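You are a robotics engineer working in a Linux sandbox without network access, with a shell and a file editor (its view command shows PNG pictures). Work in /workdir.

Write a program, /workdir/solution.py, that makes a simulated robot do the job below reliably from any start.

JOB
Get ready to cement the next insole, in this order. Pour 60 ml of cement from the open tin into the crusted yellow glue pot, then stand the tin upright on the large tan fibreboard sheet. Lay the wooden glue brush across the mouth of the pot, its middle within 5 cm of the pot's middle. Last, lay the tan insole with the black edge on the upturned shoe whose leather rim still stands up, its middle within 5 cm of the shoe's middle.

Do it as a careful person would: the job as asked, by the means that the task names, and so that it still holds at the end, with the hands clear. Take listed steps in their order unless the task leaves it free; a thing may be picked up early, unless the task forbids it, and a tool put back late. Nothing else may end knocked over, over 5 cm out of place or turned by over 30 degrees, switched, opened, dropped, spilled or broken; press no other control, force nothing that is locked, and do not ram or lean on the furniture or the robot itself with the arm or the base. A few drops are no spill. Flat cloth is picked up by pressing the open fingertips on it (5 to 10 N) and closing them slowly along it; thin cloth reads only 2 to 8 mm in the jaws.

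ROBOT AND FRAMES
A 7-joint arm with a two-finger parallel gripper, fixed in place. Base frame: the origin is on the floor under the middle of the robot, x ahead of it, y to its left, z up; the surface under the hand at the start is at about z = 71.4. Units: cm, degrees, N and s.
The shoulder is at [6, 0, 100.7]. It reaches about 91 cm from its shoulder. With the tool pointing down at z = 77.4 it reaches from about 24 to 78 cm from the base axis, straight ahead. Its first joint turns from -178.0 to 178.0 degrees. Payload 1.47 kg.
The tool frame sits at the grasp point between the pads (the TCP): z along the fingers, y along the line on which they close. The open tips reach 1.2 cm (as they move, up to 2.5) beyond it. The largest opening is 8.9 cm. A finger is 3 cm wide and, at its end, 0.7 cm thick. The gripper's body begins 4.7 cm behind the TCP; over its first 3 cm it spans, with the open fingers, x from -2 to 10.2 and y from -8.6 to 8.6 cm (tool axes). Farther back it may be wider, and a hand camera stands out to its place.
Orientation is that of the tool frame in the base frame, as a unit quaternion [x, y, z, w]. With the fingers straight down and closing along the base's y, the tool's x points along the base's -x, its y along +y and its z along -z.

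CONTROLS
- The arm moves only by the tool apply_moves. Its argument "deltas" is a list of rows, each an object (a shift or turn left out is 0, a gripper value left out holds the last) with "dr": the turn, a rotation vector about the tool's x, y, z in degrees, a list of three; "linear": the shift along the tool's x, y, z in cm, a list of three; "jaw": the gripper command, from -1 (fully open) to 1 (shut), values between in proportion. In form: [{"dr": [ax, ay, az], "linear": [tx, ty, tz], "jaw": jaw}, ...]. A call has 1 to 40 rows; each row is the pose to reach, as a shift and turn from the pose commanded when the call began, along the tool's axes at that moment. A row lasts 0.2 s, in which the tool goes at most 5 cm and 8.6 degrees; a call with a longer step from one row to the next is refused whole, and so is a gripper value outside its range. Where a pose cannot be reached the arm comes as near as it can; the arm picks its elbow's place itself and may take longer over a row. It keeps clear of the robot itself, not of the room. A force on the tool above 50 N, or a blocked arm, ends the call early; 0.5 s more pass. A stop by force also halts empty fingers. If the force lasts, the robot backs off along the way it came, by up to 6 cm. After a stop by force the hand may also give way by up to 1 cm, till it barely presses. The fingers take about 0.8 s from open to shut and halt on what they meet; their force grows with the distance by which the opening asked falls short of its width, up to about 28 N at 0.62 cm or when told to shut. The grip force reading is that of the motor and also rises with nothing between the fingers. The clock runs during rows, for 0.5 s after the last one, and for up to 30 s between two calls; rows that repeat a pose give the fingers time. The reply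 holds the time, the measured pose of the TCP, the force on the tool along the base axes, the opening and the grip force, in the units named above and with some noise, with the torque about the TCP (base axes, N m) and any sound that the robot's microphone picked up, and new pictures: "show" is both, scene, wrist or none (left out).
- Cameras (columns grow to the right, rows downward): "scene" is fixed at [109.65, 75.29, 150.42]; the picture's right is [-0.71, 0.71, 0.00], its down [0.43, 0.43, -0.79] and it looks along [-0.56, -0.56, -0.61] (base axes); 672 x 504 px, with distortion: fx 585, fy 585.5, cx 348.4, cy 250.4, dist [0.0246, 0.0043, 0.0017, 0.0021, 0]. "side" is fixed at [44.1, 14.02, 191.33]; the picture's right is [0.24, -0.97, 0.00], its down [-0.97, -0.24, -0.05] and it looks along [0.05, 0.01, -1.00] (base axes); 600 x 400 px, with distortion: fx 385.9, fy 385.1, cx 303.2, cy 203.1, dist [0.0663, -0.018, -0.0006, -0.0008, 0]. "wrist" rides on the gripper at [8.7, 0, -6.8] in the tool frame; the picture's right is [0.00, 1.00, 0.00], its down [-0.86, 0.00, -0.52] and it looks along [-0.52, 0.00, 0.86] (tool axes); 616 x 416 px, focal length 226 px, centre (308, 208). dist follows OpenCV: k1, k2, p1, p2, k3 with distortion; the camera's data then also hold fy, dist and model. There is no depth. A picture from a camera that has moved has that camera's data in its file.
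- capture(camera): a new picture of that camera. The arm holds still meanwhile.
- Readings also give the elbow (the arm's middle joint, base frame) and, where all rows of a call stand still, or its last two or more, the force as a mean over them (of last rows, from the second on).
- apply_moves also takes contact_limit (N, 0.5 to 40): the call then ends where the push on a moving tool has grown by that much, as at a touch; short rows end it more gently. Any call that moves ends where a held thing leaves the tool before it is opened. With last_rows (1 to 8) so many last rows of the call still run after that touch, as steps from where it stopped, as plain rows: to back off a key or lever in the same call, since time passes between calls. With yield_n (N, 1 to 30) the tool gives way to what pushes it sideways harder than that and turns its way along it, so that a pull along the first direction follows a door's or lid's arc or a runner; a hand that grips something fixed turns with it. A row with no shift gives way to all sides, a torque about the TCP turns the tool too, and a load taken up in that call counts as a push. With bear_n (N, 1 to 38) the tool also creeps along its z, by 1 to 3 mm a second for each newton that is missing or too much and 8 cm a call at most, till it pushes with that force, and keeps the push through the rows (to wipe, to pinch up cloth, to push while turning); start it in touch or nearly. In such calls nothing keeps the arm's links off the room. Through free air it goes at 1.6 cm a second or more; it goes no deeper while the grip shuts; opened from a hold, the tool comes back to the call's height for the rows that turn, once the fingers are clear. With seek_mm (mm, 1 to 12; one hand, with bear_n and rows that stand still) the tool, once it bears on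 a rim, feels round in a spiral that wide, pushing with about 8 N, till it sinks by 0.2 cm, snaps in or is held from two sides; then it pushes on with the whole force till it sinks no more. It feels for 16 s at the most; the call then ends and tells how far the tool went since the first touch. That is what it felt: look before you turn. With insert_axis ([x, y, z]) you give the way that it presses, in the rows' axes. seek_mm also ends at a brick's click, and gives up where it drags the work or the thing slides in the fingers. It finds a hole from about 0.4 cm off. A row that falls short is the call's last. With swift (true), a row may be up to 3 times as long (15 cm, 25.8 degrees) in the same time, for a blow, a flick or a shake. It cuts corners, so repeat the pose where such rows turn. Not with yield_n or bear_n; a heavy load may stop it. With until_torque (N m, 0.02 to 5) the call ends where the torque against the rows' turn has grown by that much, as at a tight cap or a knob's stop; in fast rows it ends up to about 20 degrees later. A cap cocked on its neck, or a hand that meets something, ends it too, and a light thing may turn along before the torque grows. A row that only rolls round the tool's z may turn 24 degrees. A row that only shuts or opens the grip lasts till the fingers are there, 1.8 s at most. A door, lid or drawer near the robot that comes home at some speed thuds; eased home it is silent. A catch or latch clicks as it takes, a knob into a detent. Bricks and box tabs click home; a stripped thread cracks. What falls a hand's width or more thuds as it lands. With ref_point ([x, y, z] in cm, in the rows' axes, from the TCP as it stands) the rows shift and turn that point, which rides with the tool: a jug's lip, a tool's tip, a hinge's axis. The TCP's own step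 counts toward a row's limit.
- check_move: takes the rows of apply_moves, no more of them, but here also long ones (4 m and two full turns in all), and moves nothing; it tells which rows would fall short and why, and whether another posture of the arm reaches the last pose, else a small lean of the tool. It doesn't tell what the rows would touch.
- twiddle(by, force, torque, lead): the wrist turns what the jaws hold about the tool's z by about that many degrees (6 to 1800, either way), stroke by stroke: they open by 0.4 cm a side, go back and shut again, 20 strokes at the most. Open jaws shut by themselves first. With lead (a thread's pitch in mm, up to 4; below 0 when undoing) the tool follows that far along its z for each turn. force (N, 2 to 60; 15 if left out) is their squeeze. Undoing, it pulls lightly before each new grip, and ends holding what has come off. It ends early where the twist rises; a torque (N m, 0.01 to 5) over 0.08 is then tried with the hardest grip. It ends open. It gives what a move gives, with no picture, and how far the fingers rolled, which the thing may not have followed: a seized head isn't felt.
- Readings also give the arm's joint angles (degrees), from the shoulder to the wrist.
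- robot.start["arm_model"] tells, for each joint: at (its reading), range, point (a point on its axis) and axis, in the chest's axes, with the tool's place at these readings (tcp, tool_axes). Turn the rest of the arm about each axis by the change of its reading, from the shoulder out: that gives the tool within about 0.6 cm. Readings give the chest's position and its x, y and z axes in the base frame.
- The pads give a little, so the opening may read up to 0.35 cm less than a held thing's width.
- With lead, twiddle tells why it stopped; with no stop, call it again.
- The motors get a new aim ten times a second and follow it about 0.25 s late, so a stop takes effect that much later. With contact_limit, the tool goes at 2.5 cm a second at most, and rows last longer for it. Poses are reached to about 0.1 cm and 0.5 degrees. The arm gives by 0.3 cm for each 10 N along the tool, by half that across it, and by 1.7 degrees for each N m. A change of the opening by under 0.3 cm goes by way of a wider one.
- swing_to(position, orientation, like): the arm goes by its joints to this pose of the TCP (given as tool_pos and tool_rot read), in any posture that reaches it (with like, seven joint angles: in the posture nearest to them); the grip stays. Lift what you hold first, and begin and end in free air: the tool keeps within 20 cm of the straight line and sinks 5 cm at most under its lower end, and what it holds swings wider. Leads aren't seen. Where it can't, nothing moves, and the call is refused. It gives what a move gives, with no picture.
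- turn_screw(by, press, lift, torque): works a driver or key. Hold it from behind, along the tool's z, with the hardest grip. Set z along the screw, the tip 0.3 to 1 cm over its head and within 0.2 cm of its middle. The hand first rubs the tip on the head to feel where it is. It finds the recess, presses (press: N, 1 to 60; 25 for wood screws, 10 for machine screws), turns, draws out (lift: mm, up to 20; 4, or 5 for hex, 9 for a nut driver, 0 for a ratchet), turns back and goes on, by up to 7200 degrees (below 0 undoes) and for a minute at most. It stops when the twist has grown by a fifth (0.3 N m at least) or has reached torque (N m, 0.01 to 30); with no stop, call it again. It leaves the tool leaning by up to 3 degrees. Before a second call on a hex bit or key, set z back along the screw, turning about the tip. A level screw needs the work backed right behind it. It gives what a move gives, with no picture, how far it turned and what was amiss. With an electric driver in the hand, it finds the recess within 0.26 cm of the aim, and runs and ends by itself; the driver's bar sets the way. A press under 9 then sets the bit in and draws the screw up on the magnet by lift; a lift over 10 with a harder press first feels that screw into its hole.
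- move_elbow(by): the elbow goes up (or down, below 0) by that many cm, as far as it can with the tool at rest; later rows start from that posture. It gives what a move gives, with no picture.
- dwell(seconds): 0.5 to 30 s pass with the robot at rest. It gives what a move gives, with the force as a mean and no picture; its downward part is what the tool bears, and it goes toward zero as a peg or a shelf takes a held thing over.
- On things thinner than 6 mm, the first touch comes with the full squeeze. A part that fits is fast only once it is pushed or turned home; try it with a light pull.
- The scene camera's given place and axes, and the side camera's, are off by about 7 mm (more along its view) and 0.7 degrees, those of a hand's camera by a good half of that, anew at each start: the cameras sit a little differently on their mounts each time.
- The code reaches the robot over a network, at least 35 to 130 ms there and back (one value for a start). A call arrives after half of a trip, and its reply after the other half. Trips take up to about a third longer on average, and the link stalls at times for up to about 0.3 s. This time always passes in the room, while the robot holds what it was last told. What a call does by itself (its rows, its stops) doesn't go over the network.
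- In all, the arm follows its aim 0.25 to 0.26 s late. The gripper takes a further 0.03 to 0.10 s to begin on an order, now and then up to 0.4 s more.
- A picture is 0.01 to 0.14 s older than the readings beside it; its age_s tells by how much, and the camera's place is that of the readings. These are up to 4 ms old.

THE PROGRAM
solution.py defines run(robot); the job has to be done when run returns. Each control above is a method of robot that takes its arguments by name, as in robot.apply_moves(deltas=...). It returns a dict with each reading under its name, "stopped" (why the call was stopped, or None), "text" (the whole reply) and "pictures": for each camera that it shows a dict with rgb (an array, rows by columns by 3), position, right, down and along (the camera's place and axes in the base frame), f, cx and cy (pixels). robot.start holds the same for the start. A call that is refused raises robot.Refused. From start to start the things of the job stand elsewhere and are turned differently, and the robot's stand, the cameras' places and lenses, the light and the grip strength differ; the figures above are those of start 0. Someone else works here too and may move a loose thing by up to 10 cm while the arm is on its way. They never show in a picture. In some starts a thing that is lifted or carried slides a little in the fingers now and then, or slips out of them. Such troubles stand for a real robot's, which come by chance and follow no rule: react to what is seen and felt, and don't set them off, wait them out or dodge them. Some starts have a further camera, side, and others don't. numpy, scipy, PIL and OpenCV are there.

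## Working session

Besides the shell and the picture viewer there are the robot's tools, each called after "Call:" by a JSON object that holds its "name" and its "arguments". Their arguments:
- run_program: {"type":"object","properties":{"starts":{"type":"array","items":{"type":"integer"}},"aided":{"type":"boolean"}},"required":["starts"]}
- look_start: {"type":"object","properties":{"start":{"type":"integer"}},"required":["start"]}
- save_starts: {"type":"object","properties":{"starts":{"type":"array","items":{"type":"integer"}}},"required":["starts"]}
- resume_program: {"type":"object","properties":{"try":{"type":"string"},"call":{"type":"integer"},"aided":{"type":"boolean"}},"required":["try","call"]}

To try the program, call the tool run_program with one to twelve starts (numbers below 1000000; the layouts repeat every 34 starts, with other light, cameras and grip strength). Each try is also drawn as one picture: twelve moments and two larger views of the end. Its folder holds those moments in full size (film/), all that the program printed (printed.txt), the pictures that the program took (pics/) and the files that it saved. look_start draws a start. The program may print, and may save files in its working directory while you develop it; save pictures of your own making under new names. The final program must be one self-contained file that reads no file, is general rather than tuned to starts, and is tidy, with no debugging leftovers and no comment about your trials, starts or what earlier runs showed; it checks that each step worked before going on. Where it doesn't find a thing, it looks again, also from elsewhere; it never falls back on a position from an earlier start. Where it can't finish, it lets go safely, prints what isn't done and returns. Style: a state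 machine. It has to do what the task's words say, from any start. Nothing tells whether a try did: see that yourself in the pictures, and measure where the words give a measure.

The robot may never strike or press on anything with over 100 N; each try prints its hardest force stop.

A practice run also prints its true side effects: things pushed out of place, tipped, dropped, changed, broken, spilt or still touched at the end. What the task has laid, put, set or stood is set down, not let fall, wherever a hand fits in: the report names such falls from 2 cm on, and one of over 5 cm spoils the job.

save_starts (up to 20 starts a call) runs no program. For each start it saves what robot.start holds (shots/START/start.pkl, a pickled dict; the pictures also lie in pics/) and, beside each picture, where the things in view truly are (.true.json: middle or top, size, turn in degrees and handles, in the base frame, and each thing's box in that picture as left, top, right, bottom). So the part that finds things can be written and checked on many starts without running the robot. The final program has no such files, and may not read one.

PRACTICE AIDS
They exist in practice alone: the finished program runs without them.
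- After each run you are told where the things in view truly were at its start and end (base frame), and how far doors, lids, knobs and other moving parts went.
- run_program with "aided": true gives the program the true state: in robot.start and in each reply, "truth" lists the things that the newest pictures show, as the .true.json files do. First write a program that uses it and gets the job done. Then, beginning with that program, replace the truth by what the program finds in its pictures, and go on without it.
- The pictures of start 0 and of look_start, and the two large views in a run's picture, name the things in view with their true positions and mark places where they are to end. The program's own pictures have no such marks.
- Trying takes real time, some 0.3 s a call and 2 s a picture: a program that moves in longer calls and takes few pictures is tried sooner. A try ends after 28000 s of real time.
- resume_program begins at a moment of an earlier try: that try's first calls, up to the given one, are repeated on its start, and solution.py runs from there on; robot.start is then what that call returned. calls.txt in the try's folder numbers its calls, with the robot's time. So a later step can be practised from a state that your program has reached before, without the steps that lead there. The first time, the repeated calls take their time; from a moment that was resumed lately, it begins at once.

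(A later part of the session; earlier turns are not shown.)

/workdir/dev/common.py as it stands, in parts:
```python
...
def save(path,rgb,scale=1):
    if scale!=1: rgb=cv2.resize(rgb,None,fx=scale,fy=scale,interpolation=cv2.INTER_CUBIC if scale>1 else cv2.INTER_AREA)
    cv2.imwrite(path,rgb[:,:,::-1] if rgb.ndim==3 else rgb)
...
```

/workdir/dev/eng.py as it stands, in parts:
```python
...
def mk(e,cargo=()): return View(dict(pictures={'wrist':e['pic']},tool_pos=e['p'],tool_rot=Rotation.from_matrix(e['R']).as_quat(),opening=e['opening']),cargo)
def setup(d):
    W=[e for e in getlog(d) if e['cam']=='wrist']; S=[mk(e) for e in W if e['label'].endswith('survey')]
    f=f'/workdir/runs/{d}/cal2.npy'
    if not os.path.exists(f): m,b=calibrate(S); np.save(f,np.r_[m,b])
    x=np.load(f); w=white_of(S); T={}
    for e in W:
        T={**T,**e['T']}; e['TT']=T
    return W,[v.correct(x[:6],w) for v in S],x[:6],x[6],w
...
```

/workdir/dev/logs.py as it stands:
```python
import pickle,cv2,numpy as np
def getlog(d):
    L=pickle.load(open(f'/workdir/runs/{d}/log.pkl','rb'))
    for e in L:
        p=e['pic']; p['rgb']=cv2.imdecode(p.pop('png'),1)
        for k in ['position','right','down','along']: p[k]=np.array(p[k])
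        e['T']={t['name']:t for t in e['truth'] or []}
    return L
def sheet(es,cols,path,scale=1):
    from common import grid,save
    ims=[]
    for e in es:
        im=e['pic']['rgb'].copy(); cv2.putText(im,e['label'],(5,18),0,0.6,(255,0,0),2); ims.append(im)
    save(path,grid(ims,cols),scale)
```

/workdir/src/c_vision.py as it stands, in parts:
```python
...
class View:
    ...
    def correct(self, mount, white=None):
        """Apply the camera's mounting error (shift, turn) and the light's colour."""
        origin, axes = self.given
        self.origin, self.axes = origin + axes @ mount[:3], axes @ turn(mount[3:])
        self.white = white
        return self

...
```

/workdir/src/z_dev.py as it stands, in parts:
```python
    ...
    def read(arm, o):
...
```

```bash
cd /workdir; cat src/d_job.py
```

```text
# -------------------------------------------------------- looking and moving

CARRY_HEIGHT = 24.0       # of the TCP above the bench
CARRY_RADIUS = 64.0       # how far out the upright tool gets at that height


class Worker:
    """What all steps need: where things are, what is held, and safe ways to go."""

    def __init__(self, robot):
        self.robot, self.arm = robot, Arm(robot)
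        self.mount, self.white, self.bench = np.zeros(6), None, None
        self.things = {}      # the latest sighting of each kind
        self.handling = None  # the kind that is being picked up, carried or set down
        self.held = None      # its pose in the tool frame, and the grasp it was taken with

    def cargo(self):
        return [self.held.kind.hull @ self.held.R.T + self.held.p] if self.held else []

    def view(self):
        return View(self.arm.reply, self.cargo()).correct(self.mount, self.white)

    def gap(self, p, R, opening=None):
        """The room between the hand at a pose and the post or the standing tin."""
        poles = []
        for kind, heights, radius in ((POST, (0, 70), 1.7), (TIN, (-11, -3), 4.6)):
            if kind in self.things and not (kind is TIN and self.handling is TIN):
                thing = self.things[kind]
                poles.append(Thing(line=thing.p + np.arange(*heights)[:, None] * thing.R[:, 2], radius=radius))
        opening = self.arm.opening if opening is None else opening
        return min([clearance(pole, p, R, opening, self.cargo()) for pole in poles], default=np.inf)

    def go(self, *poses, **options):
        """Follow the poses, unless that leads into an obstacle."""
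        limit = min(0.3, self.gap(self.arm.p, self.arm.R) - 0.2)
        if min(self.gap(*pose) for pose in self.arm.steps(poses)) < limit:
            raise Trouble("the way is not clear")
        return self.arm.follow(poses, **options)

    def travel(self, p, R, **options):
        """Go to a pose by way of the carrying height, drawn in as far as the post asks."""
        arm = self.arm
        ends = np.array([arm.to_polar(arm.p, arm.R), arm.to_polar(p, R)])
        ends[:, 2] = max(*ends[:, 2], self.bench + CARRY_HEIGHT)
        wanted = min(4, self.gap(arm.p, arm.R) - 0.5, self.gap(p, R) - 0.5)
        for radius in np.arange(CARRY_RADIUS, 28, -3):
            ends[:, 1] = np.minimum(ends[:, 1], radius)
            poses = [*map(arm.from_polar, ends), (p, R)]
            if min(self.gap(*pose) for pose in arm.steps(poses)) > wanted:
                break
        self.go(*poses, **options)

    def leaning(self, pose, most):
        """The least lean, and pose(lean), that the arm reaches with a little to spare."""
        for lean in range(most + 1):
            p, R = pose(lean)
            if self.arm.reaches(p + UP, R):
                return lean, p, R
        raise Trouble("the place is out of reach")

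    def spot(self, kind, views, reach=13, heights=None):
        """Search round a thing's last place; None unless it is seen there."""
        known = self.things[kind]
        heights = heights or [self.bench + height for height in kind.heights]
        thing = search(kind, views, grid(known.p, reach, heights))
        return thing if thing.fit >= kind.least else None

    def shift(self, kind, thing):
        """How far a sighting is from the one before, with 5 degrees as 1 cm."""
        known = self.things[kind]
        turned = 0 if kind.round else wrap(thing.yaw - known.yaw, 180 if kind is POT else 360)
        return max(apart(thing.p, known.p), abs(turned) / 5)

    def find(self, kind):
        """See a thing again in the last picture and tell whether it is where it was.
        If not, look for it from three other places."""
        thing = self.spot(kind, [self.view()])
        if thing and self.shift(kind, thing) < 1.5:
            self.things[kind] = thing
            return True
        arm, views, place = self.arm, [], (thing or self.things[kind]).p
        spin = 80 if arm.to_polar(arm.p, arm.R)[3] > 0 else -80
        for aside in (-12, 0, 12):
            bearing = arm.bearing(place) + aside
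            spots = [arm.point(bearing, radius, self.bench + 29)
                     for radius in np.arange(np.clip(arm.radius(place) - 14, 32, 60), 29, -3)]
            R = hand(bearing + spin)
            self.travel(next((p for p in spots if self.gap(p, R) > 4), spots[-1]), R, speed=12, look=True)
            views.append(self.view())
        thing = self.spot(kind, views, reach=30)
        if not thing:
            raise Trouble(f"the {kind.name} is not to be seen")
        self.things[kind] = thing
        return False

    def approach(self, kind, viewpoint, **options):
        """Go to viewpoint(thing) until the thing is seen to be where it was thought."""
        for _ in range(3):
            self.travel(*viewpoint(self.things[kind]), look=True, **options)
            if self.find(kind):
                return self.things[kind]
        raise Trouble(f"the {kind.name} does not stay in one place")

    def check_unmoved(self, kind):
        """Object if the last picture, which shows only part of a thing, puts it elsewhere."""
        known, views = self.things[kind], [self.view()]
        here = refine(kind, views, known.p, known.R, kind.spread / 3, rounds=4)
        there = search(kind, views, grid(known.p, 12, [known.p[2]]))
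        if apart(there.p, known.p) > 2 and there.fit > here.fit + 0.1:
            raise Trouble(f"the {kind.name} has been moved")

    def check_hold(self):
        """Measure in the last picture how the held thing sits in the fingers."""
        arm, held = self.arm, self.held
        view = View(arm.reply).correct(self.mount, self.white)
        spread = np.array([0.6, 0.1, 0.4, 0, 3, 0] if held.kind.round else [0.7, 0.15, 0.4, 2, 3, 2])
        thing = refine(held.kind, [view], arm.p + arm.R @ held.p, arm.R @ held.R, spread, rounds=18)
        if thing.fit > 0.35:
            held.p, held.R = arm.R.T @ (thing.p - arm.p), arm.R.T @ thing.R
        return thing.fit > 0.35

    def take(self, kind, grasps, opening, widths, deeper=0.0):
        """Home in on a thing, grip it and lift it. grasps(thing) lists the poses
        that would do, best first; `widths` bounds what the fingers should read."""
        arm, self.handling = self.arm, kind

        def grasp(thing, above=0):
            for p, R in grasps(thing):
                if abs(arm.to_polar(p, R)[3]) < 150 and arm.reaches(p, R) and self.gap(p, R, opening) > 1:
                    return p + above * UP, R
            raise Trouble(f"the hand cannot get at the {kind.name}")

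        for _ in range(3):
            thing = self.approach(kind, lambda thing: grasp(thing, 14), opening=FULL_OPENING)
            arm.raise_elbow(may_swing=True)
            self.go(grasp(thing, 4), opening=opening, speed=12, look=True)
            if self.find(kind):
                break
        else:
            raise Trouble(f"the {kind.name} does not stay in one place")
        thing = self.things[kind]
        p, R = grasp(thing)
        arm.follow([(p + 3.5 * UP, R), (p + 2 * UP, R)], speed=6)
        if arm.move(p - deeper * UP, R, speed=2, touch=3):
            if arm.p[2] > p[2] + 0.6:
                raise Trouble(f"the fingers met something above the {kind.name}")
            arm.move(arm.p + 0.12 * UP)
        arm.set_fingers(0, 0.6)
        if not widths[0] < arm.opening < widths[1]:
            width = arm.opening
            arm.set_fingers(opening)
            raise Trouble(f"the fingers read {width:.1f} cm, which is not the {kind.name}")
        axes = R @ np.diag([1, -1, -1]) if kind.round else thing.R
        self.held = Thing(kind=kind, p=R.T @ (thing.p - arm.p), R=R.T @ axes, grasp=(arm.p, R), opening=opening)
        arm.gripping = True
        arm.follow([(arm.p + 3 * UP, R), (arm.p + 11 * UP, R)], speed=6, look=True)
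        if not self.check_hold():
            self.put_back()
            raise Trouble(f"what was lifted does not look like the {kind.name}")

    def set_down(self, p, R, opening, deeper):
        """Lower the held thing to a pose, or up to `deeper` below it until it is
        felt to bear; then let go and draw the fingers off."""
        arm = self.arm
        self.go((p + 2 * UP, R), speed=5)
        if not arm.move(p - deeper * UP, R, speed=1.3, touch=2.2) and deeper:
            raise Trouble(f"nothing is felt under the {self.held.kind.name}")
        arm.set_fingers(opening, 1.4)
        self.drop_hold()
        arm.move(arm.p - 5 * arm.R[:, 2], speed=5)

    def drop_hold(self):
        """Note that the hand is empty, and that the thing was last seen in it."""
        held, self.held = self.held, None
        p, R = self.arm.p + self.arm.R @ held.p, self.arm.R @ held.R
        self.things[held.kind] = Thing(p=p, R=turn(azimuth(R[:, 0]) * UP), yaw=azimuth(R[:, 0]))

    def put_back(self):
        p, R = self.held.grasp
        self.travel(p + 8 * UP, R, speed=10, rate=20)
        with contextlib.suppress(Trouble):
            self.set_down(p, R, self.held.opening, deeper=1.5)
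        if self.held:
            self.set_down(p, R, self.held.opening, deeper=0)


# --------------------------------------------------------------------- job

ML_WANTED = 60.0
NEWTON_PER_ML = 0.0089    # the cement weighs 0.9 g/ml
ML_PER_DEGREE = 5.0       # what one more degree of tilt lets out in a spell
AFTERFLOW = 0.3           # what a second spell at the same tilt lets out, against the first
HOLDING_TILT = 65.0       # nothing runs out at this tilt
FIRST_TILT = 79.0
POT_RIM = 0.3             # above the pot's frame
MOST_SETBACKS = 5         # in any one state

# Survey poses: bearing from the middle of the work, spin, outward lean, radius.
SURVEY = [(48, 0, 45, 40), (25, 50, 30, 38), (18, -20, 45, 42), (-8, 0, 50, 42),
          (-18, -55, 25, 36), (-32, 20, 40, 40), (-55, 0, 35, 40)]
TAKE_STATE = {TIN: "take_tin", BRUSH: "take_brush", INSOLE: "take_insole"}


class Job(Worker):
    """The state machine: each state is a method that returns the next one's name."""

    def __init__(self, robot):
        super().__init__(robot)
        self.setbacks = Counter()
        self.survey_views = []
        self.full_weight, self.poured, self.tilt = None, 0.0, FIRST_TILT
        self.to_do = {"pour": "pour 60 ml of cement into the pot",
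                      "stand_tin": "stand the tin on the fibreboard sheet",
                      "lay_brush": "lay the brush across the pot",
                      "lay_insole": "lay the insole on the shoe"}

    def run(self):
        state = "survey"
        while state not in ("done", "give_up"):
            try:
                state = getattr(self, state)()
            except (Trouble, self.robot.Refused) as trouble:
                print(f"{state}: {trouble}")
                state = self.recover(state, trouble)
        getattr(self, state)()

    def recover(self, state, trouble):
        """Back off and choose where to go on: the same state, or picking up again."""
        arm = self.arm
        self.setbacks[state] += 1
        with contextlib.suppress(Trouble, self.robot.Refused):
            if arm.R[2, 2] < -0.7 and self.bench and arm.p[2] < self.bench + CARRY_HEIGHT - 5:
                arm.move(arm.p - 5 * arm.R[:, 2], speed=5)
        if self.held and not arm.gripping:
            self.drop_hold()
        if self.setbacks[state] > MOST_SETBACKS:
            return "give_up"
        if self.handling and not self.held:
            return TAKE_STATE[self.handling]
        return state

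    def done(self):
        print(f"Done; about {self.poured:.0f} ml were poured.")

    def give_up(self):
        with contextlib.suppress(Trouble, self.robot.Refused):
            if self.held:
                self.put_back()
        print("Not done: " + "; ".join(self.to_do.values()) + ".")

    def survey(self):
        """Look over the bench, calibrate the hand camera and find everything."""
        arm, scene = self.arm, self.robot.start["pictures"]["scene"]
        eye, gaze = np.array(scene["position"]), np.array(scene["along"])
        middle = arm.bearing(eye + gaze * (arm.shoulder[2] - 26 - eye[2]) / gaze[2])
        height = arm.shoulder[2] + 5.5
        arm.move(arm.point(arm.bearing(arm.p), min(arm.radius(arm.p), 35), height + 2))
        with contextlib.suppress(self.robot.Refused):
            arm.swing(hand(arm.bearing(arm.p)))
        aside = (0, 25, -25, 12, -12, 40)[self.setbacks["survey"]]
        for bearing, spin, lean, radius in SURVEY:
            bearing += middle + aside
            arm.move(arm.point(bearing, radius, height), hand(bearing + spin, bearing, lean),
                     opening=FULL_OPENING, look=True)
            self.survey_views.append(View(arm.reply))
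        views = self.survey_views[-2 * len(SURVEY):]
        self.mount, self.bench = calibrate(views)
        self.white = white_of(views)
        views = [view.correct(self.mount, self.white) for view in views]

        def seek(kind, centre, reach):
            places = grid(centre, reach, [self.bench + height for height in kind.heights])
            ahead = np.abs(wrap(azimuth((places - arm.shoulder).T) - middle)) < 90
            thing = search(kind, views, places[ahead & (apart(places.T, arm.shoulder) > 25)])
            if thing.fit < kind.least:
                raise Trouble(f"the {kind.name} is not to be seen")
            return thing

        for kind in (TIN, POT, SHEET, BRUSH, INSOLE, SHOE):
            self.things[kind] = self.things.get(kind) or seek(kind, arm.shoulder, 92)
        self.things[POST] = seek(POST, self.things[POT].p, 24)
        return "take_tin"

    def take_tin(self):
        """Pinch the far wall of the neck, which leaves the near lip free to pour."""
        def grasps(tin):
            bearing = self.arm.bearing(tin.p)
            return [(tin.p + 2.75 * heading(bearing + aside) + (FINGER_LENGTH - 1.92) * UP,
                     hand(bearing + aside + 90)) for aside in (0, -45, 45, -90, -135)]

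        self.take(TIN, grasps, opening=2.6, widths=(0.4, 1.3))
        return "pour" if "pour" in self.to_do else "stand_tin"

    def neck_depth(self):
        """How deep the tin's neck is between the fingers in the last picture."""
        self.check_hold()
        return FINGER_LENGTH - self.held.p[2]

    def regrip_tin(self):
        """Stand the tin where it was taken from, to take it with a fresh grip."""
        self.put_back()
        raise Trouble("the tin had slid down in the fingers")

    def pot_viewpoint(self, pot, back):
        bearing = self.arm.bearing(pot.p)
        radius = min(self.arm.radius(pot.p) - back, CARRY_RADIUS)
        return self.arm.point(bearing + 2, radius, self.bench + CARRY_HEIGHT), hand(bearing + 90)

    def station(self):
        """A free place on the left of the pot, and its bearing."""
        arm, pot = self.arm, self.things[POT]
        p = pot.p - 7 * heading(arm.bearing(pot.p)) + 10 * heading(arm.bearing(pot.p) + 90)
        bearing = arm.bearing(p)
        return arm.point(bearing, min(arm.radius(p), CARRY_RADIUS), self.bench + CARRY_HEIGHT), bearing

    def pour(self):
        """Tip the tin over the pot in spells, weighing it in between."""
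        arm = self.arm
        pot = self.approach(POT, lambda pot: self.pot_viewpoint(pot, 13), speed=12, rate=20)
        station, bearing = self.station()
        self.go((station, hand(bearing + 90)), speed=12, rate=20, look=True)
        if self.neck_depth() < 1.35 and self.setbacks["regrip_tin"] < 3:
            return "regrip_tin"
        arm.raise_elbow(may_swing=True)

        def tilted(lip, way, tilt):
            R = hand(way + 90, way, tilt)
            return lip - R @ (self.held.p + [0, -3.0, 0]), R

        def over(way, tilt):
            rise = POT_RIM + 1.3 + 1.5 / sin(tilt) + max(0, 5.6 * cos(tilt) / sin(tilt))
            return tilted(pot.p + 0.5 * heading(way) + rise * UP, way, tilt)

        def merit(way):
            room = min(2.5, self.gap(*over(way, HOLDING_TILT)), self.gap(*over(way, 85)))
            return room - abs(wrap(way - pot.yaw, 180)) / 20

        def tip(start, end, **options):
            arm.follow([over(way, tilt) for tilt in np.linspace(start, end, 5)], speed=5, **options)

        way = max(arm.bearing(pot.p) + np.arange(-30, 31, 2), key=merit)
        tilting = [tilted(station - 3 * heading(bearing) - 2 * UP, bearing, tilt)
                   for tilt in (0, 20, 40, HOLDING_TILT)]
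        p, R = over(way, HOLDING_TILT)
        beside = p + 3 * heading(way + 90) + 3 * UP, R
        self.go(*tilting, speed=10, rate=15)
        arm.raise_elbow()
        try:
            self.go(beside, speed=8, rate=15)
            arm.raise_elbow()
            arm.move(*beside, look=True)
            self.check_unmoved(POT)
            self.check_hold()
            self.go(over(way, HOLDING_TILT), speed=5, look=True)
            while self.poured < ML_WANTED - 2.5:
                if self.neck_depth() < 0.85:
                    return "regrip_tin"
                if self.tilt > 90:
                    raise Trouble("no more cement comes out")
                self.full_weight = self.full_weight or arm.weigh(150)
                tip(HOLDING_TILT, self.tilt, rate=6)
                arm.weigh(6)
                tip(self.tilt, HOLDING_TILT, rate=10, look=True)
                arm.weigh(2)
                before, self.poured = self.poured, (self.full_weight - arm.weigh(90)) / NEWTON_PER_ML
                more = 0.85 * (ML_WANTED - self.poured) - AFTERFLOW * (self.poured - before)
                self.tilt += np.clip(more / ML_PER_DEGREE, -1, 4)
            del self.to_do["pour"]
        finally:
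            arm.follow([beside, tilting[-1]], speed=8, rate=15)
            arm.raise_elbow()
            arm.follow(tilting[::-1], speed=10, rate=15)
        return "stand_tin"

    def stand_tin(self):
        """Turn the tin to the far side of the hand and stand it on the sheet."""
        arm = self.arm
        station, bearing = self.station()
        sheet = self.approach(SHEET, lambda _: (station, hand(bearing - 90)), speed=10, rate=25)
        bearing, radius = arm.bearing(sheet.p), arm.radius(sheet.p)
        near_edge = arm.point(bearing, radius - np.clip(radius - 74.5, 0, 2.5) - 4.5, sheet.p[2])

        def standing(lean):
            R = hand(bearing - 90, bearing, lean)
            return near_edge - R @ (self.held.p + [0, 4.5, 11]), R

        lean, p, R = self.leaning(standing, 22)
        arm.raise_elbow()
        self.travel(p + 5 * UP - 3 * heading(bearing), R, speed=10, look=True)
        self.check_hold()
        self.check_unmoved(SHEET)
        self.set_down(*standing(lean), opening=min(2.8 + 22 * sin(lean), FULL_OPENING), deeper=1.2)
        arm.move(arm.p + 6 * UP - 6 * heading(bearing), opening=FULL_OPENING, look=True)
        self.find(TIN)
        if apart(self.things[TIN].p, sheet.p) > 5:
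            raise Trouble("the tin does not stand on the sheet")
        del self.to_do["stand_tin"]
        return "take_brush"

    def take_brush(self):
        """Grip the brush's middle, the fingertips just clear of what it lies on."""
        def grasps(brush):
            left = self.arm.bearing(brush.p) + 90
            left += wrap(brush.yaw - left, 180)
            return [(brush.p + (FINGER_LENGTH - 0.65) * UP, hand(left + flip)) for flip in (0, 180)]

        self.take(BRUSH, grasps, opening=3.6, widths=(0.8, 2.9), deeper=0.5)
        return "lay_brush"

    def lay_brush(self):
        """Lay the brush as squarely across the pot as the post allows."""
        arm = self.arm
        pot = self.approach(POT, lambda pot: self.pot_viewpoint(pot, 10), speed=15)
        self.check_hold()
        bearing = arm.bearing(pot.p)

        def lying(way, lean):
            R = hand(way, way - 90, lean)
            return pot.p + 0.7 * heading(way) + (POT_RIM + 0.7) * UP - R @ self.held.p, R

        def merit(choice):
            room = min(3, self.gap(*lying(*choice), opening=3.6)) if arm.reaches(*lying(*choice)) else -9
            return room - abs(wrap(choice[0] - pot.yaw - 90, 180)) / 40 - choice[1] / 20

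        choice = max(itertools.product(bearing + np.arange(50, 131, 5), range(0, 26, 5)), key=merit)
        p, R = lying(*choice)
        arm.raise_elbow()
        self.travel(p + 5 * UP + 3 * heading(bearing + 135), R, speed=10, look=True)
        self.check_hold()
        self.check_unmoved(POT)
        self.set_down(*lying(*choice), opening=3.6, deeper=1.2)
        radius = min(arm.radius(pot.p) - 12, CARRY_RADIUS)
        self.travel(arm.point(bearing + 3, radius, self.bench + CARRY_HEIGHT), hand(bearing + 10, bearing, 25),
                    look=True)
        self.check_lies_on(BRUSH, POT, POT_RIM + 0.7)
        del self.to_do["lay_brush"]
        return "take_insole"

    def check_lies_on(self, kind, base, rise):
        """Object unless a thing is seen on top of another, near its middle."""
        arm, middle = self.arm, self.things[base].p
        views = [self.view()]
        thing = self.spot(kind, views, reach=6, heights=[middle[2] + rise])
        if not thing:
            self.travel(*arm.from_polar(arm.to_polar(arm.p, arm.R) + [6, -4, 3, 30, 0, 0]), look=True)
            thing = self.spot(kind, [self.view()], reach=6, heights=[middle[2] + rise])
        if not thing or apart(thing.p, middle) > 4.5:
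            raise Trouble(f"the {kind.name} does not lie on the middle of the {base.name}")

    def take_insole(self):
        """Grip the insole's waist, the fingertips just below its edges."""
        def grasps(insole):
            pitch = np.degrees(np.arcsin(-insole.R[2, 0]))
            axes = turn(insole.yaw * UP) @ turn([0, pitch, 0])
            tips = insole.p + axes @ [-3.0, 0.5, -0.85]
            return [(tips + fingertip(4.6) * axes[:, 2], axes @ hand(3 + flip)) for flip in (180, 0)]

        self.take(INSOLE, grasps, opening=6.2, widths=(4.2, 5.7))
        return "lay_insole"

    def lay_insole(self):
        """Lay the insole on the shoe, toe to toe, leaning the hand as reach demands."""
        arm = self.arm

        def camera_side(shoe):
            side = shoe.yaw + azimuth(self.held.R[:, 0])
            return side if abs(wrap(side - arm.bearing(shoe.p))) < 150 else side + 180

        def viewpoint(shoe):
            radius = min(arm.radius(shoe.p) - 16, CARRY_RADIUS)
            return arm.point(arm.bearing(shoe.p) - 2, radius, shoe.p[2] + 12.5), hand(camera_side(shoe))

        shoe = self.approach(SHOE, viewpoint, speed=12, rate=25)
        self.check_hold()
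        bearing = arm.bearing(shoe.p)
        outward = bearing + wrap(shoe.yaw + 90 - bearing, 180)

        def lying(lean):
            R = hand(camera_side(shoe), outward, lean)
            height = shoe.p[2] + 0.1 + max(fingertip(4.6), self.held.p[2] + 0.5) * cos(lean) + 3.0 * sin(lean)
            return at_height(shoe.p - R @ self.held.p, height), R

        lean, p, R = self.leaning(lying, 45)
        arm.raise_elbow()
        self.go((p + 4 * UP - 3 * heading(bearing), R), speed=10, look=True)
        self.check_hold()
        self.check_unmoved(SHOE)
        self.set_down(*lying(lean), opening=5.8, deeper=0)
        self.travel(arm.point(bearing, arm.radius(shoe.p) - 12, shoe.p[2] + 13.5), hand(bearing - 35, bearing, 30),
                    opening=FULL_OPENING, look=True)
        self.check_lies_on(INSOLE, SHOE, 0.5)
        del self.to_do["lay_insole"]
        return "done"


def run(robot):
    Job(robot).run()
```

```bash
cd /workdir; cat src/z_dev.py; cat dev/eng.py; cat dev/brief.sh; ls dev; ls -d */ */*/ | head -60
```

```text
# ---- development wrapper
PLANS = {
 204: 'quick slip:TIN:3 shallow:1 shallow:4 until:take_brush',
 205: 'from:take_brush slip:BRUSH:3 slip:INSOLE:3',
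 216: 'from:take_brush slip:BRUSH:6 slip:INSOLE:6',
 213: 'quick off:TIN:-6:7:0 off:POT:-5:-7:20 off:SHEET:6:-6:-20 off:BRUSH:6:-7:25 off:INSOLE:-7:-6:-20 off:SHOE:-5:8:15',
 217: 'quick off:TIN:7:-6:0 off:POT:-3:8:-20 off:SHEET:-6:6:20 off:BRUSH:-3:9:-25 off:INSOLE:7:6:20 off:SHOE:4:-8:-15',
 237: 'from:take_brush slip:BRUSH:2 slip:INSOLE:2 slip:INSOLE:4',
}
def run(robot):
    import sys, pickle, traceback, time
    sys.stdout = open('log.txt', 'w'); G = globals(); T = {}; LOG = []; J = []
    NAMES = {'tin': ('cement tin', 5.5), 'pot': ('yellow glue pot', 3.0), 'sheet': ('tan fibreboard sheet', 0.1), 'brush': ('glue brush', 0.3), 'insole': ('leather-backed tan insole', 0.35), 'shoe': ('cemented black shoe', 6.0)}
    def where():
        return '/'.join(f.name for f in traceback.extract_stack()[:-2] if hasattr(Job, f.name) and f.name not in ('run', 'go', '__init__'))
    read0 = Arm.read
    def read(arm, o):
        job = J[0] if J else None; held = NAMES[job.held.kind.name][0] if job and job.held else None
        for t in o.get('truth') or []:
            if 'size' not in t or t['name'] not in [n for n, _ in NAMES.values()]: continue
            old = T.get(t['name'])
            if old and t['name'] != held and t['name'] != T.get('last held') and np.linalg.norm(np.subtract(old['centre'], t['centre'])) > 1.0: print('MOVED', where(), t['name'], old['centre'], t['centre'], old['yaw'], t['yaw'])
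            T[t['name']] = t
        if held or o.get('pictures'): T['last held'] = held
        if held and held in T and arm.gripping:
            z = (Rotation.from_quat(o['tool_rot']).as_matrix().T @ (np.array(T[held]['centre']) - o['tool_pos']))[2] - 5.5 * ('tin' in held)
            if abs(z - T.get('z', 99)) > 0.3: print('   HOLD %.1f' % z, held, where(), T[held]['tilt']); T['z'] = z
        else: T.pop('z', 0)
        if o.get('stopped'): print('   STOP', where(), o['stopped'][:70], np.round(o['wrist_force'], 1))
        q = np.round(o['joint angles']).astype(int).tolist()
        if 'wrist' in (o.get('pictures') or {}):
            p = o['pictures']['wrist']; d = {k: v for k, v in p.items() if k != 'rgb'}; d['png'] = cv2.imencode('.png', p['rgb'])[1]
            LOG.append(dict(label=where(), cam='wrist', pic=d, truth=o.get('truth'), p=np.array(o['tool_pos']), R=Rotation.from_quat(o['tool_rot']).as_matrix(), opening=o['opening'], cargo=job.cargo() if job else []))
            print('%4.0f #%d %s' % (o['time'], len(LOG) - 1, where()), q, o['opening'])
        elif max(abs(q[0]), abs(q[4]), abs(q[6])) > 160 or abs(q[2]) > 75 or q[5] < -80: print('%4.0f   JOINTS' % o['time'], where(), q)
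        return read0(arm, o)
    Arm.read = read
    def err(kind, t):
        if kind.name not in NAMES or NAMES[kind.name][0] not in T: return 'fit %.2f' % t.fit
        n, dz = NAMES[kind.name]; q = T[n]; d = t.p - np.array(q['centre']) - dz * t.R[:, 2]
        return 'fit %.2f err %s yaw %.0f' % (t.fit, np.round(d, 1).tolist(), 0 if kind.round else wrap(t.yaw - q['yaw'], 180 if kind is POT else 360))
    search0, refine0 = search, refine; depth = [0]
    def search1(kind, views, places):
        depth[0] += 1; t0 = time.process_time(); t = search0(kind, views, places); depth[0] -= 1
        print('      search', kind.name, err(kind, t), 'LOW' if t.fit < kind.least + 0.03 and 'unmoved' not in where() else '', '%.0fs' % (time.process_time() - t0)); return t
    def refine1(kind, *a, **k):
        t = refine0(kind, *a, **k)
        if not depth[0]: print('      refine', kind.name, err(kind, t))
        return t
    G['search'], G['refine'] = search1, refine1
    weigh0 = Arm.weigh
    def weigh(arm, s):
        w = weigh0(arm, s); job = J[0]
        if s > 20: print('      weigh %.3f tilt %.1f ml %.1f' % (w, job.tilt, ((job.full_weight or w) - w) / NEWTON_PER_ML))
        return w
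    Arm.weigh = weigh
    down0 = Worker.set_down
    def down(job, p, R, *a, **k):
        print('      set_down lean %.0f gap %.1f' % (np.degrees(np.arccos(min(1, -R[2, 2]))), job.gap(p, R)), 'hold', np.round(job.held.p, 1).tolist()); return down0(job, p, R, *a, **k)
    Worker.set_down = down
    import os; number = int(os.getcwd().rsplit('start', 1)[-1].split('/')[0]) if 'start' in os.getcwd() else 0
    plan = PLANS.get(number, ''); print('PLAN', number, plan)
    if 'quick' in plan:
        fake = iter([2.6, 2.6 - 0.29, 2.6 - 0.53, 2.6 - 0.56])
        Arm.weigh = lambda arm, s: (weigh0(arm, min(s, 6)), next(fake) if s > 20 else 0)[1]
    survey0 = Job.survey
    def survey(job):
        state = survey0(job)
        for word in plan.split():
            if word.startswith('off:'):
                _, name, dx, dy, da = word.split(':'); t = job.things[G[name]]
                t.p = t.p + [float(dx), float(dy), 0]; t.R = turn(float(da) * UP) @ t.R; t.yaw += float(da)
            if word.startswith('from:'): state = word[5:]
        return state
    Job.survey = survey
    for word in plan.split():
        if word.startswith('until:'): setattr(Job, word[6:], lambda job: 'done')
    follow0 = Arm.follow; slips = [w.split(':')[1:] for w in plan.split() if w.startswith('slip:')]
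    def follow(arm, poses, *a, **k):
        job = J[0]
        for s in slips:
            if job.held and arm.gripping and job.held.kind is G[s[0]]:
                slips.remove(s); follow0(arm, [(arm.p + float(s[1]) * UP, arm.R)], speed=6)
                w = arm.opening + 1.2
                arm.robot.apply_moves(deltas=[{'jaw': 1 - 2 * w / FULL_OPENING, 'linear': [0, 0, -0.4 * i]} for i in range(1, 5)])
                arm.read(arm.robot.apply_moves(deltas=[{'jaw': 1}] * 3))
        return follow0(arm, poses, *a, **k)
    Arm.follow = follow
    depth0 = Job.neck_depth; calls = [0]
    def neck_depth(job):
        d = depth0(job); calls[0] += 1; print('      depth %.2f' % d)
        return 0.5 if 'shallow:%d' % calls[0] in plan.split() else d
    Job.neck_depth = neck_depth
    try:
        J.append(Job(robot)); J[0].run()
    except Exception: print('CRASH', traceback.format_exc())
    finally:
        for n, _ in NAMES.values():
            if n in T: print('END', n, T[n]['centre'], T[n]['yaw'], T[n]['tilt'])
        pickle.dump(LOG, open('log.pkl', 'wb')); sys.stdout.flush(); sys.stdout = sys.__stdout__
import sys; sys.path.insert(0,'/workdir/dev')
import time,os
from logs import getlog
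from common import save,grid as tile
for f in ('a_head','b_arm','c_vision'): exec(compile(open(f'/workdir/src/{f}.py').read(),f,'exec'))
RUNS=['014_start%d'%i for i in (1,2,4,5,6,7,12,13)]+['013_start%d'%i for i in (0,3,9)]
NAMES={'tin':('cement tin',5.5),'pot':('yellow glue pot',3.0),'sheet':('tan fibreboard sheet',0.1),'brush':('glue brush',0.3),'insole':('leather-backed tan insole',0.35),'shoe':('cemented black shoe',6.0)}
def mk(e,cargo=()): return View(dict(pictures={'wrist':e['pic']},tool_pos=e['p'],tool_rot=Rotation.from_matrix(e['R']).as_quat(),opening=e['opening']),cargo)
def setup(d):
    W=[e for e in getlog(d) if e['cam']=='wrist']; S=[mk(e) for e in W if e['label'].endswith('survey')]
    f=f'/workdir/runs/{d}/cal2.npy'
    if not os.path.exists(f): m,b=calibrate(S); np.save(f,np.r_[m,b])
    x=np.load(f); w=white_of(S); T={}
    for e in W:
        T={**T,**e['T']}; e['TT']=T
    return W,[v.correct(x[:6],w) for v in S],x[:6],x[6],w
def err(kind,t,T):
    if kind.name=='post':
        pot=T['yellow glue pot']; Rz=turn((pot['yaw']+120)*UP); z=np.array([[10.],[35.]])
        L=(np.array([8.9,-1.2,72])+z*np.array([-0.05,-0.007,1]))@Rz.T+at_height(pot['centre'],0)
        return 'fit %.2f '%t.fit+str(np.round(t.p+z*t.R[:,2]-L,1)[:,:2].tolist())
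    n,dz=NAMES[kind.name]; q=T[n]; d=t.p-np.array(q['centre'])-dz*t.R[:,2]
    d=d if kind.round else turn(-q['yaw']*UP)@d
    return 'fit %.2f d %5.2f %5.2f %5.2f yaw %4.1f r/p %4.1f %4.1f'%(t.fit,*d,0 if kind.round else wrap(t.yaw-q['yaw'],180 if kind is POT else 360),*Rotation.from_matrix(t.R).as_euler('ZYX',degrees=True)[[2,1]])
def draw(v,kind,t):
    im=v.rgb.copy(); im[v.free()==0]//=np.array([1,3,1],np.uint8); im[v.free()==0,2]=120
    if t is None: return im
    R=t.R
    if kind.round: s=unit(np.cross(R[:,2],v.origin-t.p)); R=np.c_[np.cross(s,R[:,2]),s,R[:,2]]
    for k,(l,P) in enumerate(kind.parts):
        c=(P@R.T+t.p-v.origin)@v.axes; c=c[c[:,2]>1]
        for u in v.focal*c[:,:2]/c[:,2:]+v.centre: cv2.circle(im,tuple(np.round(u).astype(int).tolist()),0,[(255,0,0),(0,255,0),(0,0,255),(255,0,255),(0,255,255)][k],-1)
    return im
#!/bin/sh
# usage: brief.sh RUN
for d in /workdir/runs/$1_start*; do echo "== $(basename $d)"; grep -E "PLAN [0-9]+ .|HOLD|LOW|MOVED|JOINTS|CRASH|Error|^[a-z_]+: |Not done|Done" $d/log.txt | cut -c1-150; grep weigh $d/log.txt | awk '{printf "%s@%s ", $6, $4} END {print ""}'; done
arm.py
ba.py
brief.sh
cache.py
cal0.npy
clear.py
common.py
e1.py
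e2.py
e3.py
e4.py
e5.py
e6.py
e7.py
eng.py
h.py
logs.py
post0.py
slide.py
slide2.py
slide3.py
t116.py
t213.py
vol.py
dev/
out/
pics/
runs/
runs/003_start0/
runs/004_start0/
runs/005_start0/
runs/006_start0/
runs/007_start0/
runs/008_start0/
runs/009_start0/
runs/010_start0/
runs/011_start0/
runs/012_start0/
runs/012_start3/
runs/013_start0/
runs/013_start3/
runs/013_start9/
runs/014_start1/
runs/014_start10/
runs/014_start12/
runs/014_start13/
runs/014_start15/
runs/014_start2/
runs/014_start4/
runs/014_start5/
runs/014_start6/
runs/014_start7/
runs/015_start10/
runs/015_start12/
runs/015_start15/
runs/016_start110/
runs/016_start113/
runs/016_start116/
runs/016_start118/
runs/016_start119/
runs/016_start120/
runs/016_start121/
runs/016_start122/
runs/016_start123/
runs/016_start124/
runs/016_start125/
runs/016_start126/
runs/017_start113/
runs/017_start118/
runs/017_start122/
runs/018_start121/
runs/019_start118/
runs/019_start122/
runs/020_start116/
runs/020_start123/
runs/020_start204/
runs/020_start205/
runs/020_start213/
runs/020_start216/
runs/020_start217/
runs/020_start237/
shots/
shots/0/
shots/1/
```

```bash
cd /workdir; cat dev/logs.py dev/slide3.py dev/t213.py; cat runs/020_start217/log.txt | head -120
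```

```text
import pickle,cv2,numpy as np
def getlog(d):
    L=pickle.load(open(f'/workdir/runs/{d}/log.pkl','rb'))
    for e in L:
        p=e['pic']; p['rgb']=cv2.imdecode(p.pop('png'),1)
        for k in ['position','right','down','along']: p[k]=np.array(p[k])
        e['T']={t['name']:t for t in e['truth'] or []}
    return L
def sheet(es,cols,path,scale=1):
    from common import grid,save
    ims=[]
    for e in es:
        im=e['pic']['rgb'].copy(); cv2.putText(im,e['label'],(5,18),0,0.6,(255,0,0),2); ims.append(im)
    save(path,grid(ims,cols),scale)
import pickle,glob,sys,numpy as np
for d in sorted(sum([glob.glob('/workdir/runs/%s_start*'%r) for r in sys.argv[1:]],[])):
    try: L=pickle.load(open(d+'/log.pkl','rb'))
    except Exception as e: continue
    out={}
    for e in L:
        if e['cam']!='wrist': continue
        for t in e['truth'] or []:
            if t['name'] in('cement tin','glue brush','leather-backed tan insole') and 'size' in t:
                q=e['R'].T@(np.array(t['centre'])-e['p'])
                tin='tin' in t['name']
                if (tin and e['opening']<1.2 and np.linalg.norm(q)<10) or ('brush' in t['name'] and 1.5<e['opening']<2.6 and np.linalg.norm(q)<5) or ('insole' in t['name'] and 4<e['opening']<5.3 and np.linalg.norm(q)<6):
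                    out.setdefault(t['name'][-5:],[]).append('%.1f'%(q[2]-5.5*tin))
    print(d.split('/')[-1].ljust(14),' | '.join(k+' '+' '.join(v) for k,v in out.items()))
exec(open('/workdir/dev/eng.py').read())
ims=[]
for d in ('020_start213','020_start205','020_start216'):
    W=[e for e in getlog(d) if e['label'].endswith('survey')][:7]; S=[mk(e) for e in W]
    print(d,white_of(S))
    ims+= [S[3].rgb,S[4].rgb]
save('/workdir/out/p213.png',tile(ims,2),1)
PLAN 217 quick off:TIN:7:-6:0 off:POT:-3:8:-20 off:SHEET:-6:6:20 off:BRUSH:-3:9:-25 off:INSOLE:7:6:20 off:SHOE:4:-8:-15
   0 #0  [95, -19, 1, 113, 0, 86, -85] 8.87
   7 #1 survey/survey [92, -46, 3, 159, 4, 21, -3] 8.87
  10 #2 survey/survey [87, -44, -13, 149, -15, 44, -39] 8.87
  13 #3 survey/survey [65, -41, 0, 156, -1, 19, 20] 8.87
  16 #4 survey/survey [43, -41, -7, 160, -13, 11, 10] 8.87
  20 #5 survey/survey [27, -44, 1, 147, 1, 52, 54] 8.87
  23 #6 survey/survey [32, -45, -17, 154, -25, 31, -1] 8.87
  26 #7 survey/survey [12, -43, -18, 149, -23, 38, 17] 8.87
      search tin fit 0.51 err [0.1, -0.0, 0.1] yaw 0  2s
      search pot fit 0.71 err [-0.1, 0.2, 0.1] yaw 2  3s
      search sheet fit 0.83 err [0.1, -0.1, -0.0] yaw -1  3s
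      search brush fit 0.79 err [-0.1, 0.1, -0.2] yaw 0  5s
      search insole fit 0.57 err [0.3, -0.2, -0.2] yaw -1  7s
      search shoe fit 0.53 err [0.3, -0.0, 0.0] yaw -1  5s
      search post fit 0.74  1s
  60 #8 take_tin/take/approach/travel [29, 31, -34, 79, 17, 75, -100] 8.87
      search tin fit 0.65 err [0.0, 0.1, 0.1] yaw 0  0s
  65 #9 take_tin/take/approach/find/travel [38, -23, -32, 129, -12, 72, -69] 8.87
  67 #10 take_tin/take/approach/find/travel [43, -22, -27, 129, -10, 71, -70] 8.87
  70 #11 take_tin/take/approach/find/travel [48, -20, -21, 129, -8, 70, -73] 8.87
      search tin fit 0.67 err [0.2, -0.0, -0.0] yaw 0  1s
  73 #12 take_tin/take/approach/travel [41, 16, -33, 98, 10, 69, -97] 8.87
      search tin fit 0.60 err [0.0, -0.1, 0.0] yaw 0  0s
  77 #13 take_tin/take [39, 22, -30, 107, 13, 55, -99] 2.59
      search tin fit 0.67 err [0.1, -0.0, 0.1] yaw 0  0s
   HOLD 8.2 cement tin take_tin/take 0
   STOP take_tin/take stopped in row 9: the held thing left the tool; the commanded pose is  [ 0.1 -0.4 -0.1]
  86 #14 take_tin/take [39, 20, -31, 104, 12, 59, -98] 0.0
take_tin: it slipped out of the fingers
  88 #15 take_tin/take/approach/travel [37, 15, -30, 86, 8, 80, -95] 8.85
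      search tin fit 0.53 err [0.1, -0.0, 0.0] yaw 0  0s
  92 #16 take_tin/take [36, 24, -29, 103, 14, 56, -100] 2.55
      search tin fit 0.67 err [0.1, -0.0, 0.1] yaw 0  0s
   HOLD 0.9 cement tin take_tin/take 0
 102 #17 take_tin/take [37, 20, -30, 97, 11, 66, -97] 0.8
      refine tin fit 0.56 err [-0.0, -0.2, -0.1] yaw 0
 110 #18 pour/approach/travel [74, 4, 14, 113, -1, 63, -87] 0.8
      search pot fit 0.51 err [-0.1, 0.5, -0.0] yaw -1 LOW 0s
 114 #19 pour/approach/find/travel [63, -15, 6, 125, 2, 70, -82] 0.8
 116 #20 pour/approach/find/travel [68, -14, 12, 124, 3, 70, -83] 0.8
 119 #21 pour/approach/find/travel [74, -14, 18, 124, 5, 70, -84] 0.8
      search pot fit 0.76 err [0.1, 0.1, -0.0] yaw 1  1s
 122 #22 pour/approach/travel [69, -11, 14, 130, 3, 61, -91] 0.8
      search pot fit 0.77 err [-0.0, 0.2, -0.0] yaw 3  0s
 125 #23 pour [74, 3, 21, 115, -2, 62, -88] 0.8
      refine tin fit 0.58 err [0.1, -0.0, -0.1] yaw 0
      depth 1.52
 139 #24 pour [88, 25, -26, 135, -59, -60, -62] 0.74
      refine pot fit 0.55 err [0.1, 0.3, -0.0] yaw 2
      search pot fit 0.56 err [0.0, 0.8, 0.0] yaw -1  0s
      refine tin fit 0.45 err [-0.2, 0.4, -0.1] yaw 0
 142 #25 pour [84, 33, -26, 130, -59, -64, -63] 0.74
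      refine tin fit 0.43 err [-0.4, 0.6, -0.3] yaw 0
      depth 0.68
      set_down lean 0 gap 50.7 hold [-0.4, -2.6, 1.8]
   STOP regrip_tin/put_back/set_down stopped in row 10: the force on the tool changed by as much as was ask [ 0.4 -0.5 -2.5]
regrip_tin: the tin had slid down in the fingers
 175 #26 take_tin/take/approach/travel [29, 18, -22, 95, 7, 68, -95] 8.83
      search tin fit 0.61 err [0.0, -0.1, 0.0] yaw 0  0s
 179 #27 take_tin/take [30, 24, -22, 103, 10, 55, -97] 2.58
      search tin fit 0.66 err [0.1, -0.1, 0.1] yaw 0  0s
   HOLD 8.8 cement tin take_tin/take 0
   STOP take_tin/take stopped in row 10: the held thing left the tool; the commanded pose is [-0.5  0.   0.4]
 192 #28 take_tin/take [29, 21, -21, 100, 8, 61, -95] 0.0
take_tin: it slipped out of the fingers
 195 #29 take_tin/take/approach/travel [28, 17, -20, 82, 6, 82, -94] 8.85
      search tin fit 0.53 err [-0.0, -0.0, 0.0] yaw 0  0s
 199 #30 take_tin/take/approach/find/travel [26, -15, -26, 124, -7, 70, -74] 8.85
 201 #31 take_tin/take/approach/find/travel [32, -14, -19, 124, -5, 70, -75] 8.85
 204 #32 take_tin/take/approach/find/travel [37, -14, -14, 125, -4, 69, -77] 8.85
      search tin fit 0.67 err [0.1, -0.0, -0.1] yaw 0  1s
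 207 #33 take_tin/take/approach/travel [26, 21, -19, 90, 7, 71, -95] 8.85
      search tin fit 0.59 err [0.0, -0.1, 0.0] yaw 0  0s
 211 #34 take_tin/take [27, 26, -20, 99, 11, 57, -97] 2.58
      search tin fit 0.66 err [-0.0, -0.0, 0.1] yaw 0  0s
   HOLD 0.6 cement tin take_tin/take 2
 221 #35 take_tin/take [26, 22, -19, 92, 8, 67, -95] 0.78
      refine tin fit 0.54 err [0.1, -0.2, -0.1] yaw 0
 228 #36 pour/approach/travel [70, -11, 13, 130, 3, 61, -90] 0.78
      search pot fit 0.78 err [0.2, 0.2, -0.1] yaw -0  0s
 231 #37 pour [75, 3, 19, 115, -1, 62, -90] 0.78
      refine tin fit 0.55 err [0.1, 0.2, 0.1] yaw 0
      depth 1.92
 245 #38 pour [87, 26, -25, 134, -59, -60, -63] 0.78
      refine pot fit 0.52 err [0.2, 0.5, -0.2] yaw 1
      search pot fit 0.54 err [0.0, 1.0, -0.2] yaw -1  0s
      refine tin fit 0.44 err [0.0, 0.3, 0.1] yaw 0
 248 #39 pour [83, 34, -24, 129, -58, -64, -64] 0.78
      refine tin fit 0.43 err [0.2, 0.2, 0.3] yaw 0
      depth 1.93
 258   JOINTS pour [78, 46, -18, 128, -48, -83, -76]
 265   JOINTS pour [78, 46, -18, 128, -48, -83, -76]
 268 #40 pour [83, 34, -24, 128, -58, -64, -64] 0.78
CRASH Traceback (most recent call last):
  File "solution.py", line 1131, in run
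    J.append(Job(robot)); J[0].run()
                          ~~~~~~~~^^
  File "solution.py", line 758, in run
    state = getattr(self, state)()
  File "solution.py", line 893, in pour
    if self.neck_depth() < 0.85:
       ~~~~~~~~~~~~~~~^^
  File "solution.py", line 1127, in neck_depth
    d = depth0(job); calls[0] += 1; print('      depth %.2f' % d)
  File "solution.py", line 833, in neck_depth
    self.check_hold()
    ~~~~~~~~~~~~~~~^^
  File "solution.py", line 652, in check_hold
    view = View(arm.reply).correct(self.mount, self.white)
           ~~~~^^^^^^^^^^^
  File "solution.py", line 266, in __init__
    picture = reply["pictures"]["wrist"]
              ~~~~~~~~~~~~~~~~~^^^^^^^^^
KeyError: 'wrist'

END cement tin [2.8, 48.1, 88.4] -72.0 1
END yellow glue pot [13.5, 53.5, 75.3] -75.0 0
END tan fibreboard sheet [2.7, 67.3, 72.1] -45.0 0
END glue brush [32.9, 24.9, 72.4] -45.0 0
```

```bash
cd /workdir; cat > dev/t217.py <<'E'
exec(open('/workdir/dev/eng.py').read())
W,S,mount,bench,white=setup('020_start217')
ims=[]
for i in (23,24,25,39):
    e=W[i]; v=mk(e).correct(mount,white); q=e['TT']['cement tin']; print(i,e['label'],q)
    ims.append(cv2.resize(v.rgb[150:416,150:470],None,fx=2.2,fy=2.2,interpolation=cv2.INTER_CUBIC))
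save('/workdir/out/t217.png',tile(ims,2),1)
E
python3 dev/t217.py
```

```text
23 pour {'name': 'cement tin', 'centre': [2.6, 45.6, 89.3], 'size': [9.0, 9.0, 11.0], 'yaw': -67.0, 'tilt': 0, 'foot_top_z': [83.8, 94.8]}
24 pour {'name': 'cement tin', 'centre': [8.2, 58.9, 87.5], 'size': [9.0, 9.0, 11.0], 'yaw': -36.0, 'tilt': 64, 'foot_top_z': [80.2, 94.9]}
25 pour {'name': 'cement tin', 'centre': [10.9, 59.5, 84.7], 'size': [9.0, 9.0, 11.0], 'yaw': -36.0, 'tilt': 64, 'foot_top_z': [77.4, 92.1]}
39 pour {'name': 'cement tin', 'centre': [11.2, 59.5, 84.1], 'size': [9.0, 9.0, 11.0], 'yaw': -38.0, 'tilt': 63, 'foot_top_z': [76.7, 91.5]}
```

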